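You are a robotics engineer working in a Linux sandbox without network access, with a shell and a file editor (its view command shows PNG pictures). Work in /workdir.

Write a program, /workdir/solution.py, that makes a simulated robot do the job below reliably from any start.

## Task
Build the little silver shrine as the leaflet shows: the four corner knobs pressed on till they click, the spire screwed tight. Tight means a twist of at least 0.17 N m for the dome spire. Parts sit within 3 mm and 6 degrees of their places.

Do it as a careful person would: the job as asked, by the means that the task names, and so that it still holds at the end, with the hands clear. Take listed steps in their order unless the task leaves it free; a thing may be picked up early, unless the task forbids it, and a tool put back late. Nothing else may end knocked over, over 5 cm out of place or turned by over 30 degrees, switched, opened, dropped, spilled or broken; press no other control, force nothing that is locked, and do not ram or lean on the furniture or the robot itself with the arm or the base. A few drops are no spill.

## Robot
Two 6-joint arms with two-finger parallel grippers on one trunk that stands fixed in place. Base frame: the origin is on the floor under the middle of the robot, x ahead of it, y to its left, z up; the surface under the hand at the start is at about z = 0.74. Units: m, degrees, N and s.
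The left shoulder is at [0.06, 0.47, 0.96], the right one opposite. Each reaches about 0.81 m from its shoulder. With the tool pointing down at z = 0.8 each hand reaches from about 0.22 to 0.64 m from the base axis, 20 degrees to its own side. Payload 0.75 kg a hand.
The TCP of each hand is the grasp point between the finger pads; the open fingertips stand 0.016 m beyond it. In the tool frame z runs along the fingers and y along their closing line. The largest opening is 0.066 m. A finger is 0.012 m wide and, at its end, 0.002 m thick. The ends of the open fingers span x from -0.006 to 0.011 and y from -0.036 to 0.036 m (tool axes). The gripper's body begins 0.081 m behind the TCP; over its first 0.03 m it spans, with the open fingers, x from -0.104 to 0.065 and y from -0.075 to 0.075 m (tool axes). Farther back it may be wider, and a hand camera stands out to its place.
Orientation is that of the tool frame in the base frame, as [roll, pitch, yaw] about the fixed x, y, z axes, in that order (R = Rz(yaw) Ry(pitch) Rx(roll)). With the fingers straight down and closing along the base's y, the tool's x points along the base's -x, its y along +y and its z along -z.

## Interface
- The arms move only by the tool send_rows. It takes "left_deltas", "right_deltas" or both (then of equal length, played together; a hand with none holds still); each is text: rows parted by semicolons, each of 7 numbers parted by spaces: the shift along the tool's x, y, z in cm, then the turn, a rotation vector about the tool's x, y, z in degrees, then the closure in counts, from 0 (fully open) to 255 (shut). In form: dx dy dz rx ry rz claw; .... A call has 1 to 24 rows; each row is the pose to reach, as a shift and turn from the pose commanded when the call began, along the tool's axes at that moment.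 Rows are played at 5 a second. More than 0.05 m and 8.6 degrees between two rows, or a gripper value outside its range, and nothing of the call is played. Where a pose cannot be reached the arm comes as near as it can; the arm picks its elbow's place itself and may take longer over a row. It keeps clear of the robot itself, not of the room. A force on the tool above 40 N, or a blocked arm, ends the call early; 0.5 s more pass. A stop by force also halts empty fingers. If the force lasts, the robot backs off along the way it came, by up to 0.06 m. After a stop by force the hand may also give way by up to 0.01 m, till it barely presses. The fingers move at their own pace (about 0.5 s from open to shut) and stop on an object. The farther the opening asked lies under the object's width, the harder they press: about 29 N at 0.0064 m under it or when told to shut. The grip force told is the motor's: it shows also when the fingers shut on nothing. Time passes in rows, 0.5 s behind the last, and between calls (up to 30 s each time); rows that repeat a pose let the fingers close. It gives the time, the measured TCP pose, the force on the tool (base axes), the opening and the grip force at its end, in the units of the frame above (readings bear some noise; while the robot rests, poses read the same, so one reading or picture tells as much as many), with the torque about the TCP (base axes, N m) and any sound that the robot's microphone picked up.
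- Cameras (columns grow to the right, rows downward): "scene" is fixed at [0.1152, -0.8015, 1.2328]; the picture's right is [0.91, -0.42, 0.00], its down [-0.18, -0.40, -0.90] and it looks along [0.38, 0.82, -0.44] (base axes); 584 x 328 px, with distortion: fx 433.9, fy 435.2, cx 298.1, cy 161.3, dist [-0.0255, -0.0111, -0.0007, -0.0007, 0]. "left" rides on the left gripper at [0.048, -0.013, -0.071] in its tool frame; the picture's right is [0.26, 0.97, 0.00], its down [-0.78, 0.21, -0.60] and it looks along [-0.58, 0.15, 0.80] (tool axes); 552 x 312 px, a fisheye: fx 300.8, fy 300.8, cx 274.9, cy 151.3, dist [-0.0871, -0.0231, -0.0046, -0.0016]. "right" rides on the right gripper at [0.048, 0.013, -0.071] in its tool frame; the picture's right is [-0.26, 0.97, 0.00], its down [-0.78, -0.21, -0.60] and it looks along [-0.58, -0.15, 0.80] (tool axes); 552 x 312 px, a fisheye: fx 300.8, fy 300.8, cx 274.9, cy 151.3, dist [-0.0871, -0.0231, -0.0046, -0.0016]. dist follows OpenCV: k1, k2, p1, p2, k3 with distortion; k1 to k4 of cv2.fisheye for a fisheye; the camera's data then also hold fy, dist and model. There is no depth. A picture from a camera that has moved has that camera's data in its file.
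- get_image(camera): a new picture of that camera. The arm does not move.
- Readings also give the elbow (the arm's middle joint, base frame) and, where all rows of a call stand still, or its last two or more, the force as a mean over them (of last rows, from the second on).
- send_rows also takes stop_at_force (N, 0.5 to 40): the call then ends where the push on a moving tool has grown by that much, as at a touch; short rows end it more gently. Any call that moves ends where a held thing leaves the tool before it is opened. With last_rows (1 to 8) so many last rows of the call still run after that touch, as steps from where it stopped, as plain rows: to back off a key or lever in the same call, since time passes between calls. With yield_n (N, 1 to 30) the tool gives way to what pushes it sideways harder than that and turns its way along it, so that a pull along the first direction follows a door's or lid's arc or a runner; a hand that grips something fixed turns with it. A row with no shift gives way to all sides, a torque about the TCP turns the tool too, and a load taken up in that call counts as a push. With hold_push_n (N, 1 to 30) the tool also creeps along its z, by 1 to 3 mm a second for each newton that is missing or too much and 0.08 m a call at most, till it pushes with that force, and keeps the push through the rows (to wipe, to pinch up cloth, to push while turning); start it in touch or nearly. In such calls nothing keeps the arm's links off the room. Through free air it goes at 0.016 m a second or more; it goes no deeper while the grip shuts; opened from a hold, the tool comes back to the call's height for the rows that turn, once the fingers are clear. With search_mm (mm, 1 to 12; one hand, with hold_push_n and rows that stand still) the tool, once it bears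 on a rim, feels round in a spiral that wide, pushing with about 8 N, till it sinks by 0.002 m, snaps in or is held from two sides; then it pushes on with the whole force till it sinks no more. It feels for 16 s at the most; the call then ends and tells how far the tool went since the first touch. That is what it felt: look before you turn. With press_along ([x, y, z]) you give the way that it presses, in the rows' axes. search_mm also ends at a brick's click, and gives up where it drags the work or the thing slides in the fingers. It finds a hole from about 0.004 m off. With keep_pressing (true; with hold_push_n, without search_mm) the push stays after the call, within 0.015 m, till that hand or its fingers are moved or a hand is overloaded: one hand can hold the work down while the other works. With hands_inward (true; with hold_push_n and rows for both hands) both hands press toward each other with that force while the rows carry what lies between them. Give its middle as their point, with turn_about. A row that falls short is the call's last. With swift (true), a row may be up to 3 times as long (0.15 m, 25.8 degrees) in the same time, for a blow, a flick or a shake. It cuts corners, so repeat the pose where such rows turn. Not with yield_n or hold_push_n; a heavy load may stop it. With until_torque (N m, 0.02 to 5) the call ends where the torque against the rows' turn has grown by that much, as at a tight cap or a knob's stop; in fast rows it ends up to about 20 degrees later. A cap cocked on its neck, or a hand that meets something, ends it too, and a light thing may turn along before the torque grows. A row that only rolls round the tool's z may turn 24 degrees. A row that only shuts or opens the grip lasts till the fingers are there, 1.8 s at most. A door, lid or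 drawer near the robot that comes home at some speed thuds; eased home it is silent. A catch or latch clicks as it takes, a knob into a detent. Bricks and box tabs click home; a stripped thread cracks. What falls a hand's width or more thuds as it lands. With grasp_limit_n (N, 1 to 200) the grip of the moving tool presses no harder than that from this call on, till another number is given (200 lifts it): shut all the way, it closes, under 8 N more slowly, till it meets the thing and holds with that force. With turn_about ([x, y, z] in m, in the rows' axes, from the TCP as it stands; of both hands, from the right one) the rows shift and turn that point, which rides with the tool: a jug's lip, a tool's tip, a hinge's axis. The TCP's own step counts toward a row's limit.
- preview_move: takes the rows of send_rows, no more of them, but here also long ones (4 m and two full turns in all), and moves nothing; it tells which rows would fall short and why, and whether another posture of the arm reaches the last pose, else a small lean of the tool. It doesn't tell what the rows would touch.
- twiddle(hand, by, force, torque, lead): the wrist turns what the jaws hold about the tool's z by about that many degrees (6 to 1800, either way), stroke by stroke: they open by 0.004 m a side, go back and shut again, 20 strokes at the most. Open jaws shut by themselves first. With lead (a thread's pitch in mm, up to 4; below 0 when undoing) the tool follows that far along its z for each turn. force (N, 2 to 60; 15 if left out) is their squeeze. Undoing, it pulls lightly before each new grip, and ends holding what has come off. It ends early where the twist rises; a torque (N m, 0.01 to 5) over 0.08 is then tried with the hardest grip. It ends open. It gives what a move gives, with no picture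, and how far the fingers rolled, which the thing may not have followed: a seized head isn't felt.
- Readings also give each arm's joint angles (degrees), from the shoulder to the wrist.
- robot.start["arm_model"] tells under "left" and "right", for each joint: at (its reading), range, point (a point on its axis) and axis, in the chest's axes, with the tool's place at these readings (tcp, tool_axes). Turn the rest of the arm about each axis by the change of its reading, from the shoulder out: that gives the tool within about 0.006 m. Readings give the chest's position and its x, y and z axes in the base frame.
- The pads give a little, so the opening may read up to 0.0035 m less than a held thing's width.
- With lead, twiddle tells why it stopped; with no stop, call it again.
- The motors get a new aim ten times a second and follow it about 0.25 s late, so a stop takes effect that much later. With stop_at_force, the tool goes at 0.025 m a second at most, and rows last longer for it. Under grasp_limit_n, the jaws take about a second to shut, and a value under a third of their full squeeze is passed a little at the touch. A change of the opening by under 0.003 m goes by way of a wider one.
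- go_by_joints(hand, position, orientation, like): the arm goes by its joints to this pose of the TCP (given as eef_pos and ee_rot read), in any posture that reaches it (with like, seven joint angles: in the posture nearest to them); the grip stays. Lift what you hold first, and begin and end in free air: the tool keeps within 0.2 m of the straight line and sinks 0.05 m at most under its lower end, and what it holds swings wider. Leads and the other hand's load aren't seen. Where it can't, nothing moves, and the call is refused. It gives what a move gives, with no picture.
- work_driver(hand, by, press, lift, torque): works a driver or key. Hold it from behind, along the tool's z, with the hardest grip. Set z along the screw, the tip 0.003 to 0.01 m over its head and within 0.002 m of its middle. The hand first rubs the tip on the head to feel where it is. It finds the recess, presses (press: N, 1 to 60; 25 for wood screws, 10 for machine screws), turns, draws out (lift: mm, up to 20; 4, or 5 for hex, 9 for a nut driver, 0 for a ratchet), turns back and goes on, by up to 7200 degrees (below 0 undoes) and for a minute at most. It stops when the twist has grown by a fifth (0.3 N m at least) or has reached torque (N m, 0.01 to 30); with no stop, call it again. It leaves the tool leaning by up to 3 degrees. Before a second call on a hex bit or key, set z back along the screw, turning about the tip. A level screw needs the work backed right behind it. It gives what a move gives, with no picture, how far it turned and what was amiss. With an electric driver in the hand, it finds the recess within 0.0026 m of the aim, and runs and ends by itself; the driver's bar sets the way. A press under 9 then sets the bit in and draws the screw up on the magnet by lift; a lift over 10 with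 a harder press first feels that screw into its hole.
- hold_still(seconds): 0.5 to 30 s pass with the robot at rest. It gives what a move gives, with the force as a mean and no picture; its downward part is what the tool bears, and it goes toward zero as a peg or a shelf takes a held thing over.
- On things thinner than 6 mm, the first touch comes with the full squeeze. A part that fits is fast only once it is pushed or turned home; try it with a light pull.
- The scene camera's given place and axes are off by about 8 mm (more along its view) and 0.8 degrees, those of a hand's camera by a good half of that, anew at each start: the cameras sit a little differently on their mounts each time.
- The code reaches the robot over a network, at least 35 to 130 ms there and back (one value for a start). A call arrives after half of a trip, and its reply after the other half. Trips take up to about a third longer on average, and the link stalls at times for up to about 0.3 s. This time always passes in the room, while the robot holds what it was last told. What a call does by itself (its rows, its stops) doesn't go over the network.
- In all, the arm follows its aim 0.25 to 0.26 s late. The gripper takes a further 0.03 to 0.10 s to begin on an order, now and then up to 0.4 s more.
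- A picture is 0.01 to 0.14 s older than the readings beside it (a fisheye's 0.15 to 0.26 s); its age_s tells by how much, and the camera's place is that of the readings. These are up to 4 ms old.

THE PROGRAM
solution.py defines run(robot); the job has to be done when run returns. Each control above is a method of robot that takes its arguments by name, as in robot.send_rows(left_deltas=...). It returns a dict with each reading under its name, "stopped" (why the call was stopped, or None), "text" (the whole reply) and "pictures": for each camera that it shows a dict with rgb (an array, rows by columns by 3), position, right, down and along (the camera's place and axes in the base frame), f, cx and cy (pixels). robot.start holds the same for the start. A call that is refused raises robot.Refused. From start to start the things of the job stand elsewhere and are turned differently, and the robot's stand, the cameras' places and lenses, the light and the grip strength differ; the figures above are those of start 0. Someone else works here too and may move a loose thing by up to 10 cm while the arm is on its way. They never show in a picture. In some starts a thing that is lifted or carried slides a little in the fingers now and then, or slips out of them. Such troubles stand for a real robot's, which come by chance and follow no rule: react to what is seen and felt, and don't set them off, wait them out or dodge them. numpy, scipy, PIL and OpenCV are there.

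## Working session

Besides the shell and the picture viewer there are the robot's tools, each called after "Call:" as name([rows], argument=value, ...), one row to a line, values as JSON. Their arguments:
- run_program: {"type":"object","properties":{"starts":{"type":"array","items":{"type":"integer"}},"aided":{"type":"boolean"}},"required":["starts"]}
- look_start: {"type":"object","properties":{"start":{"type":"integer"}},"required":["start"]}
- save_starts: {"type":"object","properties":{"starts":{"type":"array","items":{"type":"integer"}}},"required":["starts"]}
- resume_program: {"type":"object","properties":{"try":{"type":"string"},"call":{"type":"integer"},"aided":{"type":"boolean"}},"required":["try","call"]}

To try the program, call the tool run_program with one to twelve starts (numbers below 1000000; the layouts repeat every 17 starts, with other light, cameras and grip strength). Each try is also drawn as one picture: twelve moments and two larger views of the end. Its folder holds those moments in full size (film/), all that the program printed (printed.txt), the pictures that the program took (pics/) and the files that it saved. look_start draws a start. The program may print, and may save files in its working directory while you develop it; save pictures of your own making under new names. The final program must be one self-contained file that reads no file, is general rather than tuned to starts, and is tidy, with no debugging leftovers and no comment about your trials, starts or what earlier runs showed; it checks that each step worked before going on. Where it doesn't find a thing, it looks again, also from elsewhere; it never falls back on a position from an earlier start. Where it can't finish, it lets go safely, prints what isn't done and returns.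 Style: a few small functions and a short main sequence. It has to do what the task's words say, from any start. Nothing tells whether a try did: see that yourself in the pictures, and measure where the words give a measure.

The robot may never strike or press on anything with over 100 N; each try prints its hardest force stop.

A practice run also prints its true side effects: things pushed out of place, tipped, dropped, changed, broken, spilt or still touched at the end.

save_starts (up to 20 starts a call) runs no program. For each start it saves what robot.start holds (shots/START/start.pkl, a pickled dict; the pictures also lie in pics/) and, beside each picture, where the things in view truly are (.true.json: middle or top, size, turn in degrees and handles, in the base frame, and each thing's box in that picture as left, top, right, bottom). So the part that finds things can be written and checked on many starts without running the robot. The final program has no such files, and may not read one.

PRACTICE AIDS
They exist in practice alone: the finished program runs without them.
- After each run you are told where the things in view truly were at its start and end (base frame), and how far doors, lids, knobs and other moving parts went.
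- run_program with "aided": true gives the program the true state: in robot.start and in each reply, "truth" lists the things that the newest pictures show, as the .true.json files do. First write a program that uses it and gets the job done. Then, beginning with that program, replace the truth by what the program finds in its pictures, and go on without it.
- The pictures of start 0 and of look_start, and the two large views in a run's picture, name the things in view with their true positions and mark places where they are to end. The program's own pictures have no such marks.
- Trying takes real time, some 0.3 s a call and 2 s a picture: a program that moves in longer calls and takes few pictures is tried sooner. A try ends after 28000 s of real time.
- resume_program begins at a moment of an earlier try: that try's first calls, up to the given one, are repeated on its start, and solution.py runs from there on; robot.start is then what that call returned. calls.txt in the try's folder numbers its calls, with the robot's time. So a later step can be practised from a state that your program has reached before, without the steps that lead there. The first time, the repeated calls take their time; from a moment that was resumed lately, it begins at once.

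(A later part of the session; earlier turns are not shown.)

View /workdir/runs/026_start100/film.png

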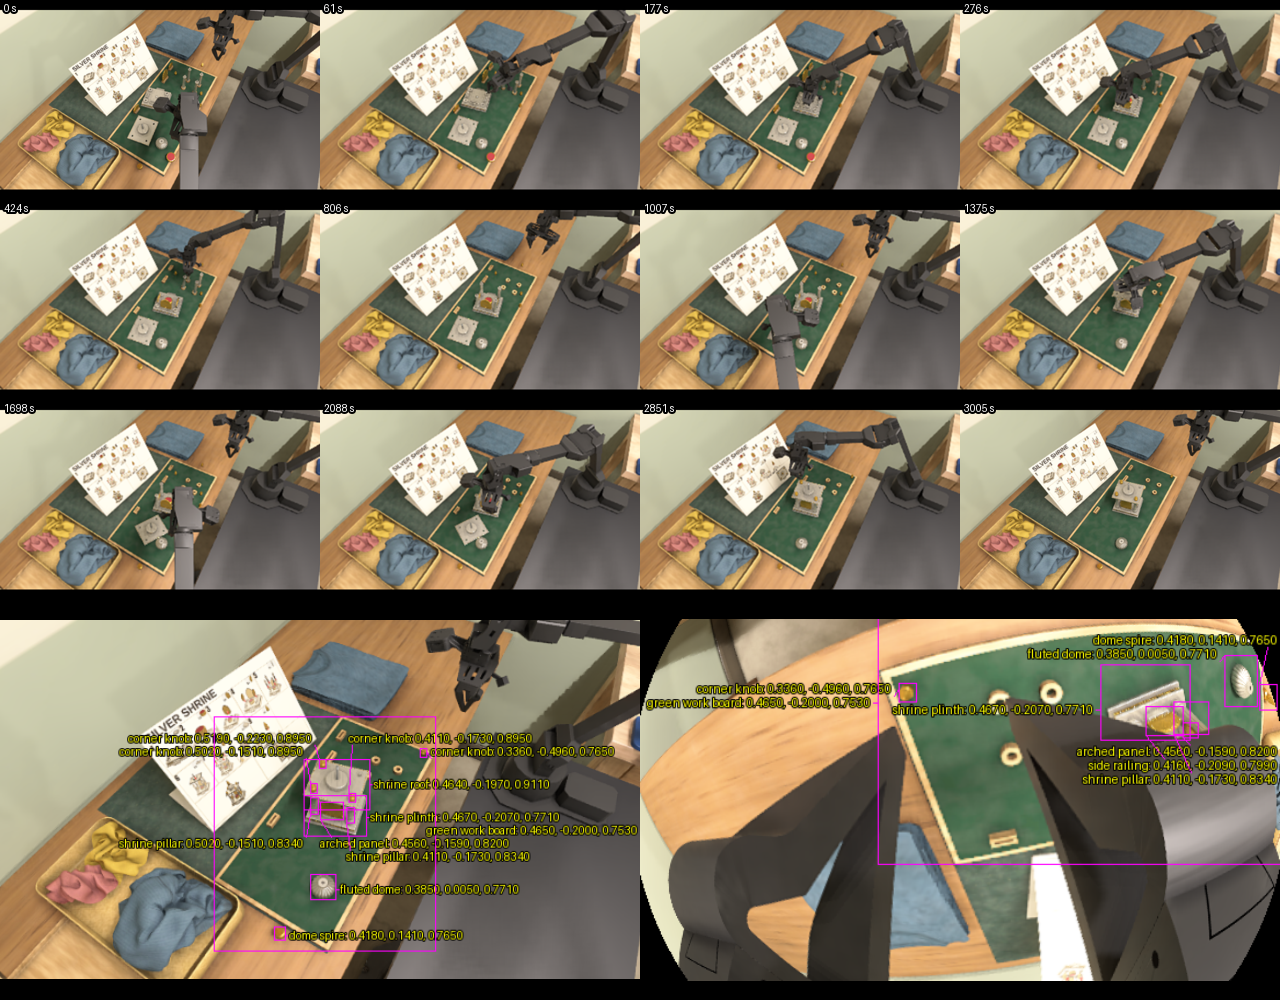

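```bash
cd /workdir && wc -l src/* && cat src/k_handling.py
```

```text
   97 src/a_geometry.py
   89 src/b_shapes.py
  185 src/c_vision.py
  242 src/d_arm.py
  111 src/e_parts.py
   35 src/f_calibration.py
  123 src/g_bench.py
  262 src/h_planning.py
  160 src/i_recognition.py
  110 src/j_survey.py
  465 src/k_handling.py
   84 src/l_main.py
 1963 total


# ---------------------------------------------------------------- handling

CLEAR = {"gold": 0.6, "silver": 0.35}
NEARBY = [shift(step * MM) for step in (0 * Z, *ring(2.7, 0, corners=6), *ring(5.5, 0, corners=10))]
SLIPS = [(slip, 0) for slip in range(-4, 13, 4)] + [(0, side * swing) for side in (-1, 1) for swing in (10, 25, 45)]


def see_loose(bench, part, picture):
    """Puts a loose part's pose right by a close picture, trying the like ways in which it may rest, and then all.

    Metal mirrors what is around it; so at last it is sought by its edges alone.
    """
    def fit_from(guess, reach):
        upright, lying = guess[2, 2] > 0.998, guess[2, 2] < 0.5
        turns = (1, 1, 3) if upright else (0.3, 0.3, 12) if lying else (8, 8, 3)
        fit = Fit(picture, kind.shape, guess, slack(6, 6, 2, *turns), reach, screens=bench.screens(part), shaded=True)
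        return (fit.score + 0.05 * upright) * min(1, fit.seen / 0.4), fit.pose

    kind = part.kind
    others = [] if kind.holder else list(rests(bench, kind, part.middle))
    alike = [part.pose] + [pose for pose in others if pose[:3, 2] @ part.pose[:3, 2] > 0.7
                           and (kind.round or abs(pose[:3, 0] @ part.pose[:3, 0]) > 0.995)]
    searches = [(alike, 20), ([part.pose] + others, 20), ([step @ pose for pose in alike for step in NEARBY], 0)]
    for guesses, reach in searches[1 if part.lying else 0:2 if kind.flat else 3]:
        score, pose = max((fit_from(guess, reach) for guess in guesses), key=lambda entry: entry[0])
        if score > max(CLEAR[kind.shape.colour], 0.45 if reach else 0.5):
            part.pose = pose
            return
    raise Trouble(f"the {kind.name} is not where it was")


def look_closer(bench, kind):
    """Takes a close picture of each loose part of a kind, as it may rest otherwise than it seemed to from afar."""
    for part in bench.loose(kind):
        arm = min(bench.arms, key=lambda arm: arm.distance(part.at))
        for picture in circle(bench, arm, part.middle):
            with suppress(Trouble):
                see_loose(bench, part, picture)
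                part.pose = bench.dropped(kind, part.pose)
                break


def by_beads(picture, roof, screens):
    """The roof's pose near a guess at which the gold beads round its edge lie on the picture's yellow spots."""
    logs = np.log(picture.rgb + np.float32(6))
    fine, coarse = (cv2.GaussianBlur(logs[..., 0] - logs[..., 2], (0, 0), blur) for blur in (1, 3))
    spots, view = (fine - coarse).clip(-0.1, 0.1) * picture.free, inverse(picture.pose)
    beads = BEADS[~hidden(screens, picture.pose[:3, 3], apply(roof, BEADS))]
    if not len(beads):
        return roof
    steps = np.stack(np.meshgrid(*[np.arange(-7, 7.1, 0.5)] * 2, 0), -1).reshape(-1, 1, 3)
    poses = [nudge(roof, np.r_[rise * MM * Z, yaw * DEG * Z])
             for yaw in np.linspace(-1.5, 1.5, 5) for rise in (-2, 0, 2)]
    scores = np.array([sample(spots, picture.project(apply(view, apply(pose, beads) + steps * MM))).sum(1)
                       for pose in poses]) - 0.01 * length(steps[:, 0]) ** 2
    pose, step = np.unravel_index(scores.argmax(), scores.shape)
    return shift(steps[step, 0] * MM) @ poses[pose]


def see_base(bench, base, picture, again=False):
    """Puts the pose of the shrine or of a holder right by a picture, if it is in view."""
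    guess, spreads, reach = ((base.pose, slack(1, 1, 1, 0.4, 0.4, 0.6), 0) if again else
                             (righted(base.pose), slack(4, 4, 2, 0.7, 0.7, 2), 12))
    screens = bench.screens(base)
    fit = Fit(picture, base.kind.shape, guess, spreads, reach, screens=screens)
    if base.kind is ROOF and fit.score < 0.85:
        beaded = Fit(picture, ROOF.shape, by_beads(picture, righted(base.pose), screens), slack(1, 1, 2, 0.7, 0.7, 0.7),
                     spreads=(2, 1.3, 1.1), screens=screens)
        fit = beaded if beaded.score > fit.score - 0.1 else fit
    if fit.seen > 0.08 and fit.score > 0.3:
        bench.update(base, fit.pose)
    elif fit.seen > 0.2:
        raise Trouble(f"the {base.kind.name} is not where it was")


def see_held(arm, picture):
    """Finds how the part sits in the fingers, where it may have slid or swung; gives the share of its edges found."""
    def fit_from(guess, *spreads, **options):
        covariance = slack(*spreads, about=pads, pose=guess)
        return Fit(picture, kind.shape, guess, covariance, camera=arm.mount, shaded=True, **options)

    def shifted_fits():
        if kind.flat:
            return [fit_from(arm.hold @ shift(aside * MM * X), 1.5, 0.7, 1.5, 0.7, 0.7, 1)
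                    for aside in range(-10, 11, 2)]
        down = -arm.tool[2, :3] * [1, 0, 1]
        return [fit_from(shift(pads + slip * MM * down) @ turn(swing * DEG * Y) @ shift(-pads) @ arm.hold,
                         3, 1, 3, 1.5, 6, 2, reach=10, spreads=(6, 4, 3, 2, 1.3, 1.1)) for slip, swing in SLIPS]

    kind, pads = arm.load.kind, arm.grasp.pads
    best = fit_from(arm.hold, 1.5, 0.7, 1.5, 0.7, 2, 1)
    if best.score < (0.7 if kind.flat else 0.6):
        shifted = max(shifted_fits(), key=lambda fit: fit.score)
        best = shifted if shifted.score > best.score + 0.15 else best
    if best.score > 0.42:
        arm.hold = best.pose
    arm.load.pose = arm.tool @ arm.hold
    return best.score


def straddle(arm, part, grasp):
    """Brings the open fingers down on both sides of a part; gives how far above their place they stay.

    They come on the shoulder's arc. Where a finger lands on something, they go aside and straight down.
    """
    def height():
        return apply(arm.tool, grasp.pads)[2] - place[2]

    goal = part.pose @ grasp.entry
    place = apply(goal, grasp.pads)
    arm.slide(backed(goal, 0.02), raised(goal, 0.003 if part.kind is DOME else 0.008))
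    arm.line_up(grasp.pads, place)
    arm.dip(grasp.pads, place[2] + 4 * MM)
    arm.play([arm.aim] * 3)
    arm.dip(grasp.pads, place[2] - 2 * MM * part.lying)
    arm.lean(0)
    onward = unit((place - apply(arm.tool, grasp.pads)) * [1, 1, 0])
    for beyond in (0, 2.5 * MM):
        if height() > 4 * MM:
            arm.slide(shift(beyond * onward + (height() + 2 * MM) * Z) @ goal)
            arm.feel_down(height())
            arm.lean(0)
    return height()


def shut(arm, grasp):
    arm.set_opening(0)
    if not grasp.fits(arm.opening):
        raise Trouble(f"the fingers missed the {grasp.kind.name}")


def take_hold(arm, part, grasp):
    if straddle(arm, part, grasp) > (7 if part.lying else 5) * MM:
        raise Trouble(f"something is in the way of the fingers at the {part.kind.name}")
    shut(arm, grasp)
    miss = apply(inverse(arm.tool) @ part.pose, grasp.point) - grasp.pads
    arm.load, arm.grasp, arm.hold = part, grasp, shift(miss * [1, 0, 1]) @ inverse(grasp.tool)


def lift(arm):
    """Raises the held part clear of its holder or of the ground."""
    part, height = arm.load, arm.load.at[2] + 0.018
    for _ in range(4):
        arm.lean(0)
        if arm.joints_for(arm.tool)[2] < 55 * DEG:
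            arm.heave(arm.hold[:3, 3], 0.016)
        else:
            arm.slide(raised(arm.tool, 0.024), pace=0.006)
        if not arm.grasp.fits(arm.opening):
            raise Trouble(f"the {part.kind.name} slipped out")
        if part.at[2] > height:
            return
    arm.load = None
    raise Trouble(f"the {part.kind.name} is stuck")


def pick(bench, move):
    """Lifts a part, unless it turns out to lie otherwise than the move was planned for."""
    arm, part, believed = move.arm, move.part, move.part.pose
    arm.preset(move.grasp.wide)
    travel(bench, arm, backed(part.pose @ move.grasp.entry, HOVER))
    see_loose(bench, part, arm.look())
    change, resting = step_to(believed, part.pose), bench.dropped(part.kind, part.pose)
    height = bench.gaps(arm, resting @ move.grasp.entry, move.grasp.wide, bench.others(part))[1]
    if length(change[:3]) > 8 * MM or length(change[3:]) > 8 * DEG or height < -bench.leeway - 2 * MM:
        part.pose = resting
        return False
    take_hold(arm, part, move.grasp)
    lift(arm)
    if see_held(arm, arm.look()) < 0.5 and part.kind.flat:
        stand(bench, arm)
    return True


def best_spin(bench, arm, part, grasp, goal):
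    """The part's handiest spin at the goal, as it sits in the fingers or else as it was meant to."""
    for tool in (inverse(arm.hold), grasp.tool) if arm.load else (grasp.tool,):
        costs = put_costs(bench, arm, Grasp(part.kind, tool, grasp.pads), goal, bench.others(part))
        costs = costs if part.kind.round else costs[::12]
        if costs.min() < np.inf:
            return SPINS[costs.argmin() * 24 // len(costs)]
    raise Trouble(f"there is no room to set the {part.kind.name} down")


def stand(bench, arm):
    """Rests the held plate's tab on the board and eases the grip for a moment, which sets it upright in the fingers."""
    part, grasp, points = arm.load, arm.grasp, bench.others(arm.load)
    goal = min(map(Goal, free_spots(bench, part, SPINS[:12:2])), default=None,
               key=lambda goal: put_costs(bench, arm, grasp, goal, points).min())
    if goal is None:
        raise Trouble("there is no free spot on the board")
    tool = goal.pose @ best_spin(bench, arm, part, grasp, goal) @ inverse(arm.hold)
    travel(bench, arm, raised(tool, 0.035))
    arm.slide(raised(tool, 0.016))
    arm.dip(arm.hold[:3, 3], TRAY_TOP - 8 * MM)
    arm.lean(0)
    level = part.pose @ turn(np.arctan2(*part.pose[2, [0, 2]]) * Y)
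    arm.set_opening(part.kind.width + 4 * MM)
    arm.dip(grasp.pads, TRAY_TOP + part.kind.grip_height)
    arm.lean(0)
    arm.set_opening(0)
    foot = apply(inverse(arm.tool), level[:3, 3] * [1, 1, 0] + TRAY_TOP * Z) * [1, 0, 1]
    swing = turn_of(inverse(arm.tool) @ level @ inverse(arm.hold)) * Y
    arm.hold = nudge(arm.hold, np.r_[foot - arm.hold[:3, 3], swing])
    lift(arm)
    see_held(arm, arm.look())


def release(bench, arm):
    """Opens the fingers as far as there is room, and draws them back."""
    part, grasp = arm.load, arm.grasp
    arm.load = None
    arm.lean(0 if part.kind is KNOB else 1.5, grasp.pads)
    roomy = bench.gaps(arm, arm.tool, grasp.wide, bench.others(part))[0].min() > 2 * MM
    arm.set_opening(grasp.wide if roomy else grasp.ajar)
    arm.slide(backed(arm.tool, 0.025), arm.within_reach(backed(arm.tool, HOVER)))


def put_down(bench, arm, pose):
    """Stands the held part on the board."""
    part = arm.load
    travel(bench, arm, raised(pose @ inverse(arm.hold), 0.03))
    see_held(arm, arm.look())
    goal = bench.check_room(arm, pose @ inverse(arm.hold))
    arm.slide(raised(goal, 0.005))
    arm.dip(arm.grasp.pads, apply(goal, arm.grasp.pads)[2] - MM)
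    arm.lean(3, arm.grasp.pads)
    pose = shift((part.at - pose[:3, 3]) * [1, 1, 0]) @ pose
    release(bench, arm)
    part.pose = pose if part.lying else bench.dropped(part.kind, righted(pose))


def sink(arm, seat, feelers):
    """Lowers the held part to its seat, trying a little aside where it does not go in; tells whether it got there.

    A part that touches down too early has slid in the fingers.
    """
    def gap():
        return arm.load.at[2] - seat[2, 3]

    kind = arm.load.kind
    for aside in feelers:
        entry, foot = shift(aside + kind.depth * Z) @ seat, arm.hold[:3, 3]
        if gap() < kind.depth + 4 * MM:
            arm.slide(raised(entry, 6 * MM) @ inverse(arm.hold), pace=0.004)
        arm.line_up(foot, entry[:3, 3])
        arm.dip(foot, entry[2, 3] - 4 * MM)
        before = np.inf
        while 2 * MM < gap() < before - 5 * MM:
            before = gap()
            arm.feel_down(before - MM)
        if gap() < min(kind.depth / 2, (3.5 if kind is ROOF else 5) * MM):
            arm.lean(5, foot)
            return length(arm.load.at - seat[:3, 3]) < 7 * MM
        if gap() > kind.depth + 2 * MM:
            arm.load.pose = raised(arm.load.pose, kind.depth - gap())
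            arm.hold = inverse(arm.tool) @ arm.load.pose
    return False


def click(arm, snaps):
    """Presses the held knob, harder and harder, till more than so many snaps are heard; tells whether they were."""
    for force in (8, 12):
        if arm.sounds.count("snap") == snaps:
            arm.lean(force, arm.hold[:3, 3])
    return arm.sounds.count("snap") > snaps


def set_in(bench, arm, base, place):
    """Fits the held part to its place on the shrine or on a holder."""
    def above(height):
        return raised(base.pose @ place, kind.depth + height) @ inverse(arm.hold)

    kind, snaps = arm.load.kind, arm.sounds.count("snap")
    for radius in (1.8, 2.4, 3.2):
        travel(bench, arm, above(0.025))
        for height in (0.009, None):
            picture = arm.look()
            if not kind.flat:
                see_held(arm, picture)
            see_base(bench, base, picture, again=not height)
            bench.check_room(arm, above(-kind.depth))
            if height:
                arm.slide(above(height))
        feelers = np.vstack([0 * Z, ring(radius * MM, 0, corners=6)[[0, 3, 1, 4, 2, 5]]])
        if sink(arm, base.pose @ place, feelers) and (kind is not KNOB or click(arm, snaps)):
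            return
        arm.slide(raised(arm.tool, above(0.006)[2, 3] - arm.tool[2, 3]), arm.within_reach(above(0.025)), pace=0.005)
        if kind.flat:
            stand(bench, arm)
    raise Trouble(f"the {kind.name} would not go in")


def see_built(bench, part, picture):
    """The pose at which a picture shows a part of the shrine, if it does."""
    see_base(bench, bench.top, picture)
    fit = Fit(picture, part.kind.shape, part.pose, slack(2, 2, 1.5, 1.5, 1.5, 2), 10,
              screens=bench.screens(part), shaded=True)
    return fit.pose if fit.score > CLEAR[part.kind.shape.colour] and fit.seen > 0.2 else None


def check_seated(bench, arm, part):
    """Makes sure that a part stands in its place on the shrine, from other sides too if need be."""
    if all(see_built(bench, part, picture) is None for picture in chain([arm.look()], circle(bench, arm, part.middle))):
        bench.parts.remove(part)
        raise Trouble(f"the {part.kind.name} is not in its place")


def carry_out(bench, move):
    """Takes a part to its goal: a place on the shrine, a holder or a spot on the board."""
    arm, part, goal = move.arm, move.part, move.goal
    base = goal.base
    place = goal.pose if base is None else inverse(base.pose) @ goal.pose
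    if part.kind is ROOF and base:
        spin = best_spin(bench, arm, part, move.grasp, goal)
        travel(bench, arm, raised(goal.pose @ spin @ move.grasp.tool, ROOF.depth + 0.01))
        see_base(bench, base, arm.look())
    if not pick(bench, move):
        return
    place = place @ best_spin(bench, arm, part, move.grasp, goal)
    if base is None:
        return put_down(bench, arm, place)
    set_in(bench, arm, base, place)
    release(bench, arm)
    part.pose = base.pose @ place
    if base.place is not None:
        part.place = base.place @ place
        check_seated(bench, arm, part)


def draw_near(bench):
    """Drags the plinth by its centre pin to where the hand can reach the top of the shrine."""
    plinth, place = bench.plinth, CENTRE_PIN.places[0]
    move = plan_drag(bench, Part(CENTRE_PIN, plinth.pose @ place))
    if move is not NO_MOVE:
        arm, grasp = move.arm, move.grasp
        arm.preset(grasp.wide)
        travel(bench, arm, backed(move.part.pose @ grasp.entry, HOVER))
        see_base(bench, plinth, arm.look())
        move.part.pose = plinth.pose @ place
        take_hold(arm, move.part, grasp)
        arm.slide(shift((move.goal.pose[:3, 3] - move.part.at) * [1, 1, 0]) @ arm.tool, pace=0.006)
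        bench.update(plinth, shift((move.part.at - apply(plinth.pose, place[:3, 3])) * [1, 1, 0]) @ plinth.pose)
        release(bench, arm)
        plinth.pose = sight_plinth([*circle(bench, arm, plinth.middle)], [plinth.pose])[0]


def press_again(bench, knob):
    """Takes hold of a knob on its pin and presses it."""
    arm = bench.builder
    move = plan_move(bench, arm, knob, [Goal(knob.pose)], bench.others(knob), KNOB.lean)
    if move is NO_MOVE:
        raise Trouble("a corner knob cannot be reached")
    arm.preset(move.grasp.wide)
    travel(bench, arm, backed(knob.pose @ move.grasp.tool, HOVER))
    check_seated(bench, arm, knob)
    travel(bench, arm, backed(knob.pose @ move.grasp.tool, 0.025))
    seen, snaps = see_built(bench, knob, arm.look()), arm.sounds.count("snap")
    take_hold(arm, Part(KNOB, knob.pose if seen is None else seen, knob.place), move.grasp)
    click(arm, snaps)
    release(bench, arm)


def click_knobs(bench):
    """Presses the knobs once more, in turn, while any has popped off again."""
    knobs = bench.built(KNOB)
    for knob in knobs * 2:
        if bench.clicked() < len(knobs):
            press_again(bench, knob)
    if bench.clicked() < len(knobs):
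        raise Trouble("a corner knob would not click")


def roll(arm, angle, pace, **options):
    """Turns the last joint alone to an angle, by pace a row; tells why it was stopped, if it was."""
    if arm.aim is None:
        arm.take_aim()
    turns = np.linspace(0, angle - arm.aim[5], int(abs(angle - arm.aim[5]) / pace) + 2)[1:]
    return arm.send([arm.aim + by * ROLL for by in turns], **options)


def centre_on_spire(bench, arm, spire):
    """A grasp whose turning axis is the spire's, found from two opposite views; the hand ends above it."""
    pads = 10 * MM * Z
    tool = shift(SPIRE.grip_height * Z) @ turn(np.pi * Y) @ shift(-pads)
    q = arm.joints_for(righted(spire.pose) @ tool)
    arm.preset(Grasp(SPIRE, tool, pads).wide)
    travel(bench, arm, backed(arm.true_pose(q + (STROKE - q[5]) * ROLL), 0.02))
    places = []
    for angle in (STROKE, -STROKE):
        roll(arm, angle, 20 * DEG)
        arm.play([arm.aim])
        picture = arm.look()
        fit = max((Fit(picture, SPIRE.shape, step @ righted(spire.pose), slack(3, 3, 2, 0.5, 0.5, 1), shaded=True)
                   for step in NEARBY), key=lambda fit: fit.score)
        if fit.score < 0.5:
            raise Trouble("the spire is not on its stud")
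        places.append(fit.pose[:3, 3])
    spire.pose = shift((np.mean(places, 0) - spire.at) * [1, 1, 0]) @ righted(spire.pose)
    q = arm.joints_for(spire.pose @ tool)
    return Grasp(SPIRE, inverse(spire.pose) @ arm.true_pose(q + (-STROKE - q[5]) * ROLL), pads)


def turn_to_flats(arm, grasp):
    """Rolls the open fingers to where they face two of the spire's ten flats, which is where it feels narrowest."""
    angles, widths = -STROKE + np.arange(4) * FLAT / 4, []
    for angle in angles:
        roll(arm, angle, 10 * DEG)
        shut(arm, grasp)
        widths.append(arm.opening)
        arm.set_opening(grasp.ajar)
    widest = np.angle(np.fft.fft(widths)[1]) / (-2 * np.pi)
    roll(arm, -STROKE + (widest + 0.42) % 1 * FLAT, 10 * DEG)


def keep_on_axis(arm, spire, grasp):
    """Off the spire's axis the hand would sway the shrine; too low, it would rub on the dome and feel a false twist."""
    for _ in range(3):
        arm.take_aim()
        miss = apply(arm.tool, grasp.pads) - apply(spire.pose, grasp.point)
        if length(miss[:2]) < 1.2 * MM and -3 * MM < miss[2] < 1.5 * MM:
            return
        straddle(arm, spire, grasp)


def tighten(bench, arm, centred):
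    """Turns the held spire on in small steps, and sums up by how much its twist at rest stays above the mark.

    Pressing down steadies the roof, but takes up friction, of which a weak grip has little. So it ends early
    when a knob pops or the fingers slide down, to press harder or more lightly the next time.
    """
    press = np.clip(bench.press or 0.75 * (arm.squeeze - 19), 2, 9)
    arm.lean(press, q=centred)
    spare, most, lowest = 0, 0, arm.tool[2, 3] - 3 * MM
    while most < 0.25 and arm.q[5] < STROKE and arm.tool[2, 3] > lowest and bench.clicked() >= 4:
        arm.play([arm.aim + (1 if arm.twist > 0.7 * TIGHT else 2.5) * DEG * ROLL] * 3)
        spare = max(0, spare + arm.twist - WRIST_FRICTION - TIGHT)
        most, bench.most_twist = max(most, spare), max(bench.most_twist, arm.twist - WRIST_FRICTION)
    bench.spare_twist += most if most > 0.05 else 0
    bench.press = press + 3 if bench.clicked() < 4 else 0.75 * press


def screw_tight(bench):
    """Runs the spire down in strokes of the last joint till it stops, then tightens it while the knobs stay on."""
    arm, spire = bench.builder, bench.built(SPIRE)[0]
    grasp = centre_on_spire(bench, arm, spire)
    while bench.turns_left > 0 and not bench.tight and (bench.clicked() >= 4 or not bench.spire_down):
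        roll(arm, -STROKE, 20 * DEG)
        keep_on_axis(arm, spire, grasp)
        if bench.spire_down:
            turn_to_flats(arm, grasp)
        centred = arm.q
        shut(arm, grasp)
        if bench.spire_down:
            tighten(bench, arm, centred)
        else:
            arm.lean(2, q=centred)
            bench.spire_down = bool(roll(arm, STROKE, 8 * DEG, until_torque=0.08))
        bench.turns_left -= 1
        arm.lean(0, q=np.where(SHOULDER + ROLL, arm.q, centred))
        arm.set_opening(grasp.wide)
    arm.set_opening(FULL_OPENING)
    arm.slide(backed(arm.tool, 0.02), arm.within_reach(backed(arm.tool, 0.06)))
```

```bash
cd /workdir && cat src/l_main.py; cat hook.py; ls runs/026_start100; ls runs/026_start100/pics | wc -l; wc -l runs/026_start100/calls.txt
```

```text
# --------------------------------------------------------------------- job

def attempt(bench, move):
    """Carries out a move; a grip with which it fails is shunned from then on."""
    grip = move.part.pose @ move.grasp.entry
    try:
        carry_out(bench, move)
    except Trouble:
        bench.failed_grips.append(grip)
        bench.fumbled.append(move.part.kind)
        raise


def fit_all(bench, kind):
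    """Fits a part of this kind to each of its places."""
    for _ in range(10 * len(kind.places)):
        if not bench.open_places(kind):
            return
        move = next_move(bench, kind)
        if move is None:
            look_closer(bench, kind)
            move = next_move(bench, kind)
        if move is None:
            raise Trouble(f"no {kind.name} was found within reach")
        attempt(bench, move)
    raise Trouble(f"the {kind.name} was not fitted")


def build(bench):
    """Goes through the leaflet's steps that are still open."""
    if not bench.built(SEAT) and bench.builder.distance(bench.plinth.at) > FARTHEST_PLINTH:
        draw_near(bench)
    for kind in LEAFLET:
        fit_all(bench, kind)
        click_knobs(bench)
    while bench.turns_left > 0 and not bench.tight:
        screw_tight(bench)
        click_knobs(bench)


def let_go(bench, arm):
    """Frees a hand after a trouble: what it still holds is set down, and it backs away."""
    part = arm.load
    if part and part.place is None and arm.grasp.fits(arm.opening):
        arm.slide(arm.within_reach(raised(arm.tool, 0.025)))
        for goal in resting_places(bench, part):
            with suppress(Trouble):
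                spin = best_spin(bench, arm, part, arm.grasp, goal)
                if goal.base is None:
                    return put_down(bench, arm, goal.pose @ spin)
                set_in(bench, arm, goal.base, spin)
                return release(bench, arm)
    arm.load = None
    arm.set_opening(arm.opening + 0.012)
    arm.slide(arm.within_reach(backed(arm.tool, HOVER)))


def report(bench):
    missing = [kind.name for kind in LEAFLET if len(bench.built(kind)) < len(kind.places)]
    missing += ["clicking the knobs"] * (bench.clicked() < 4) + ["tightening the spire"] * (not bench.tight)
    if missing:
        print("Not done:", ", ".join(missing))
    else:
        print(f"The shrine is built; the spire bore a twist of {bench.most_twist:.2f} N m.")


def run(robot):
    bench, troubles = Bench(robot), (Trouble, robot.Refused, ValueError, IndexError)
    for _ in range(12):
        try:
            take_stock(bench)
            build(bench)
            break
        except troubles as trouble:
            print("Trouble:", trouble)
            for arm in list(bench.unparked):
                with suppress(*troubles):
                    let_go(bench, arm)
    for arm in bench.arms:
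        with suppress(*troubles):
            park(bench, arm)
    report(bench)

# ---- development only
import pickle, time, sys, traceback, functools
np.set_printoptions(precision=2, suppress=True, linewidth=220)
LOG = []; DEV = open('dev.txt', 'w'); U6 = np.repeat([MM, DEG], 3); STATE = dict(truth=[], t=0, n=0, quiet=0)
KINDS = {k.name.split()[-1]: k for k in LARGEST_FIRST}
SHAPES = {id(k.shape): k.name for k in LARGEST_FIRST + [RING_HOLDER, PANEL.holder, RAILING.holder]}
def say(*a): print('[%d]' % STATE['n'], *a, file=DEV, flush=True)
def vec(T): return np.r_[T[:3,3]/MM, turn_of(T)/DEG]
def extra(r): return [l for l in r['text'].split('\n') if l and not l.startswith(('left_','right_','chest','time_s','left j','right j','truth','stops so far','stopped in'))]
def tag(name, **kw): LOG.append(dict(call='tag', name=name, n=STATE['n'], **kw))
def slim(r, n):
    r = dict(r); r['pictures'] = {k: dict(v) for k, v in r.get('pictures', {}).items()}
    for k, v in r['pictures'].items(): cv2.imwrite('p%04d_%s.png' % (n, k), np.asarray(v.pop('rgb'), np.uint8)[..., ::-1])
    return r
class Tap:
    def __init__(s, robot): s.robot = robot; s.start = robot.start; s.Refused = robot.Refused; LOG.append(dict(call='start', n=0, reply=slim(robot.start, 0)))
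    def __getattr__(s, name):
        def call(**kw):
            STATE['n'] += 1; n = STATE['n']
            r = getattr(s.robot, name)(**kw); LOG.append(dict(call=name, n=n, args=kw, reply=slim(r, n)))
            if 'truth' in r and name == 'get_image': STATE['truth'] = r['truth']
            if 'time_s' in r: STATE['t'] = r['time_s']; STATE['reply'] = r
            e = extra(r)
            if name != 'get_image' and (e or r.get('stopped')): say('      #', name, r.get('stopped'), e)
            return r
        return call
def force(arm): return np.array(STATE['reply'][arm.side + '_contact_force'])
def twist(arm): return np.array(STATE['reply'][arm.side + '_wrist_torque'])
def true_of(kind, near):
    T = [t for t in STATE['truth'] if KINDS.get(t['name'].split()[-1]) is kind]
    if T: t = min(T, key=lambda t: length(np.array(t['centre']) - near)); return 'TRUE %s y%s t%s' % (t['centre'], t['yaw'], t['tilt'])
    return ''
def wrap(name, before=None, after=None, owner=None):
    f = getattr(owner, name) if owner else globals()[name]
    @functools.wraps(f)
    def g(*a, **k):
        c = before(*a, **k) if before else None; t = time.process_time()
        try: r = f(*a, **k)
        except Exception as e:
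            if not getattr(e, 'said', 0): say('!! in', name, repr(e)); e.said = 1; isinstance(e, Trouble) or say(traceback.format_exc())
            raise
        STATE['dt'] = time.process_time() - t
        if after: after(r, c, *a, **k)
        return r
    setattr(owner, name, g) if owner else globals().__setitem__(name, g)
def _looked(p, c, self):
    LOG[-1].update(side=self.side, q=self.q, opening=self.opening, offsets=self.offsets, base=self.base_error, mount=self.mount); p.n = STATE['n']
wrap('look', after=_looked, owner=Arm)
_Fit = Fit
class Fit(_Fit):
    def __init__(s, picture, shape, guess, *a, **k):
        _Fit.__init__(s, picture, shape, guess, *a, **k); who = sys._getframe(1).f_code.co_name
        if who not in ('<listcomp>', 'sight_plinth', 'edges_shown'):
            tag('fit', who=who, kind=SHAPES.get(id(shape)), guess=guess, pose=s.pose, pic=getattr(picture, 'n', 0), score=s.score, seen=s.seen)
            say('    %s %s %.2f %.2f' % (who, SHAPES.get(id(shape)), s.score, s.seen), step_to(guess, s.pose)/U6)
def snapshot(bench):
    key = lambda k: [PANEL.holder, RAILING.holder, RING_HOLDER].index(k)
    return dict(n=STATE['n'], parts=[(p.kind.name, p.pose, p.place) for p in bench.parts], holders=[(key(h.kind), h.pose) for h in bench.holders], board=bench.board, easel=bench.easel, ends=bench.easel_ends, surveys=bench.surveys,
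                unparked=[a.side for a in bench.unparked], arms=[(a.shoulder, a.offsets, a.base_error, a.mount, a.claw, a.aim, a.sounds) for a in bench.arms])
def checkpoint(bench, label): tag('checkpoint', label=label, state=snapshot(bench))
def _stock(r, c, bench):
    say('STOCK t=%.0f cpu %.0f' % (STATE['t'], STATE['dt']), len(bench.parts), 'board', bench.board.ravel()/MM, 'easel', bench.easel*[1, 1000], bench.easel_ends/MM)
    for a in bench.arms: say('  ', a.side, a.offsets/DEG, a.base_error/MM, step_to(nominal_mount(a.sign), a.mount)/U6)
    for p in bench.parts: say('  ', p.kind.name, apply(p.pose, (p.kind.low + p.kind.high)/2).round(3).tolist(), 'tilt %.0f yaw %.0f' % (np.arccos(p.pose[2,2].clip(-1, 1))/DEG, np.arctan2(p.pose[1,0], p.pose[0,0])/DEG), 'built' if p.place is not None else '')
class Enough(Exception): pass
def _before_stock(b):
    STATE['stocks'] = STATE.get('stocks', 0) + 1; checkpoint(b, 'stock')
    if STATE['stocks'] > MOST_STOCKS: raise Enough()
    tag('survey')
MOST_STOCKS = 6
wrap('take_stock', before=_before_stock, after=_stock)
wrap('sight_plinth', after=lambda r, c, *a: say('  plinth', vec(r[0]), np.array([f.score for p, f in r[1]])))
def _move(bench, m):
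    checkpoint(bench, m.part.kind.name); T = m.part.pose @ m.grasp.tool
    say('== %s %s %s from' % (m.part.kind.name, m.arm.side, 'down' if m.goal.base is None else 'onto ' + m.goal.base.kind.name), (m.part.at/MM).round(), 'to', (m.goal.pose[:3,3]/MM).round(), 'cost %.1f skew %.0f lean %.0f/%.0f t=%.0f cpu %.0f' % (m.cost, m.grasp.skew/DEG, np.arccos(-m.grasp.tool[2,2])/DEG, np.arccos(min(1, -T[2,2]))/DEG, STATE['t'], STATE['dt']))
wrap('next_move'); wrap('carry_out', before=_move); wrap('set_in'); wrap('pick'); wrap('see_base'); wrap('best_spin'); wrap('click_knobs')
wrap('see_loose', after=lambda r, c, b, part, p: say('  loose', apply(part.pose, (part.kind.low + part.kind.high)/2).round(3).tolist(), true_of(part.kind, part.at)))
wrap('see_held', after=lambda r, c, arm, p: say('  held at', apply(arm.hold, arm.grasp.point)/MM, 'open %.1f' % (arm.opening/MM)))
wrap('take_hold', before=lambda arm, part, g: part.pose @ g.entry, after=lambda r, c, arm, part, g: say('  shut %.1f' % (arm.opening/MM), step_to(c, arm.tool)/U6, force(arm)))
def _gap(name):
    def f(r, c, arm, *a, **k):
        if 'seat' in STATE and arm.load: say('    ' + name, (arm.load.at - STATE['seat'][:3,3])/MM, turn_of(arm.load.pose @ inverse(STATE['seat']))/DEG, force(arm))
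    return f
for _n in ('line_up', 'dip', 'slide', 'feel_down', 'lean'): wrap(_n, after=_gap(_n), owner=Arm)
def _sink(arm, seat, f): STATE['seat'] = seat; _gap('start')(0, 0, arm)
wrap('sink', before=_sink, after=lambda r, c, arm, seat, f: say('  sink', r))
wrap('release', before=lambda b, a: STATE.pop('seat', 0)); wrap('let_go', before=lambda b, a: (STATE.pop('seat', 0), say('LET GO')))
wrap('check_seated', after=lambda r, c, b, arm, part: say('  seated', apply(part.pose, (part.kind.low + part.kind.high)/2).round(3).tolist(), true_of(part.kind, part.at), true_of(PLINTH, part.at)))
wrap('screw_tight', before=lambda b: (checkpoint(b, 'screw'), say('== screw t=%.0f' % STATE['t'])))
def _measure(r, c, b):
    def yaw(k): return [t['yaw'] for t in STATE['reply'].get('truth', []) if k in t['name']][:1]
    if not MEASURE: return
    arm = b.builder; spire, grasp = STATE['screw']; say('== measure')
    for _ in range(3):
        straddle(arm, spire, grasp); m = apply(arm.tool, grasp.pads) - apply(spire.pose, grasp.point)
        if length(m[:2]) < 1.2*MM and -3*MM < m[2] < 1.5*MM: break
    arm.set_opening(0); arm.lean(9); q0 = arm.q[5]
    for k in range(14):
        arm.play([arm.aim + 1.0 * DEG * ROLL] * 3)
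        say('  step %d q5 %.1f lag %.2f tz %.2f Fz %.1f' % (k, (arm.q[5] - q0) / DEG, (arm.aim - arm.q)[5] / DEG, twist(arm)[2], force(arm)[2]), yaw('spire'), yaw('roof'))
        if twist(arm)[2] > .3: break
    arm.lean(0); arm.set_opening(FULL_OPENING); arm.slide(backed(arm.tool, 0.02), arm.within_reach(backed(arm.tool, 0.06)))
MEASURE = False
wrap('centre_on_spire', after=lambda r, c, b, arm, spire: STATE.update(screw=(spire, r)))
wrap('screw_tight', after=_measure)
wrap('straddle', after=lambda r, c, arm, part, g: say('  straddled', (apply(arm.tool, g.pads) - apply(part.pose @ g.entry, g.pads))/MM))
wrap('tighten', before=lambda b, arm, q: len(LOG), after=lambda r, c, b, arm, q: say('  tighten F%.0f %.2f' % (arm.squeeze, b.spare_twist), '%.1f o %.1f' % (arm.q[5]/DEG, arm.opening/MM), arm.tool[:3,3]/MM, ' '.join('%.0f' % (100 * l['reply'][arm.side + '_wrist_torque'][2]) for l in LOG[c:] if 'reply' in l)))
wrap('turn_to_flats', before=lambda arm, g: len(LOG), after=lambda r, c, arm, g: say('  flats', '%.1f' % (arm.q[5]/DEG), [l['reply'][arm.side + '_gripper_width'] for l in LOG[c:] if 'reply' in l][1::3]))
wrap('roll', after=lambda r, c, arm, *a, **k: say('  roll', '%.1f' % (arm.q[5]/DEG), arm.tool[:3,3]/MM, force(arm), twist(arm), 'open %.1f' % (arm.opening/MM), k))
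wrap('draw_near', before=lambda b: say('== drag', vec(b.plinth.pose)), after=lambda r, c, b: say('  dragged', vec(b.plinth.pose), b.builder.distance(b.plinth.at), true_of(PLINTH, b.plinth.at)))
wrap('lift', before=lambda arm: arm.load.pose, after=lambda r, c, arm: say('  lifted', step_to(c, arm.load.pose)/U6))
wrap('heave', before=lambda arm, *a: arm.load.pose, after=lambda r, c, arm, *a: say('  heave', step_to(c, arm.load.pose)/U6, force(arm), 'open %.1f' % (arm.opening/MM)), owner=Arm)
wrap('stand', before=lambda b, a: (STATE.pop('seat', 0), say('== stand')), after=lambda r, c, b, a: say('  stood', apply(a.load.pose, (a.load.kind.low + a.load.kind.high)/2).round(3).tolist(), np.arccos(a.load.pose[2,2])/DEG, true_of(a.load.kind, a.load.at)))
wrap('look_closer', before=lambda b, k: say('== closer', k.name))
wrap('press_again', before=lambda b, p: say('== regrip', p.kind.name))
_plan_way = plan_way
def plan_way(bench, arm, goal):
    try: return _plan_way(bench, arm, goal)
    except Trouble:
        say('!! no way'); tag('noway', state=snapshot(bench), side=arm.side, q=arm.q, hold=arm.hold, load=arm.load and bench.parts.index(arm.load), goal=goal, opening=arm.opening); raise
def restore(bench, st):
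    bench.parts = [Part(KINDS[n.split()[-1]], np.array(p), None if pl is None else np.array(pl)) for n, p, pl in st['parts']]
    bench.holders = [Part([PANEL.holder, RAILING.holder, RING_HOLDER][k], np.array(p)) for k, p in st['holders']]
    bench.board, bench.easel, bench.surveys = np.array(st['board']), np.array(st['easel']), st['surveys']; bench.unparked = [a for a in bench.arms if a.side in st['unparked']]
    bench.easel_ends = np.array(st.get('ends', [-.6, .3]))
    for a, (sh, off, be, mo, claw, aim, sounds) in zip(bench.arms, st['arms']):
        a.shoulder, a.offsets, a.base_error, a.mount, a.claw, a.aim, a.sounds = np.array(sh), np.array(off), np.array(be), np.array(mo), claw, None if aim is None else np.array(aim), sounds
_run = run
def run(robot):
    t = time.process_time()
    try: _run(Tap(robot))
    except Enough: print('dev stop')
    finally:
        print('cpu', round(time.process_time() - t), 'calls', STATE['n'], 't', STATE['t']); say('END t=%.0f' % STATE['t']); pickle.dump(LOG, open('log.pkl', 'wb'))
calls.txt
film
film.png
pics
printed.txt
solution.py
744
2118 runs/026_start100/calls.txt
```

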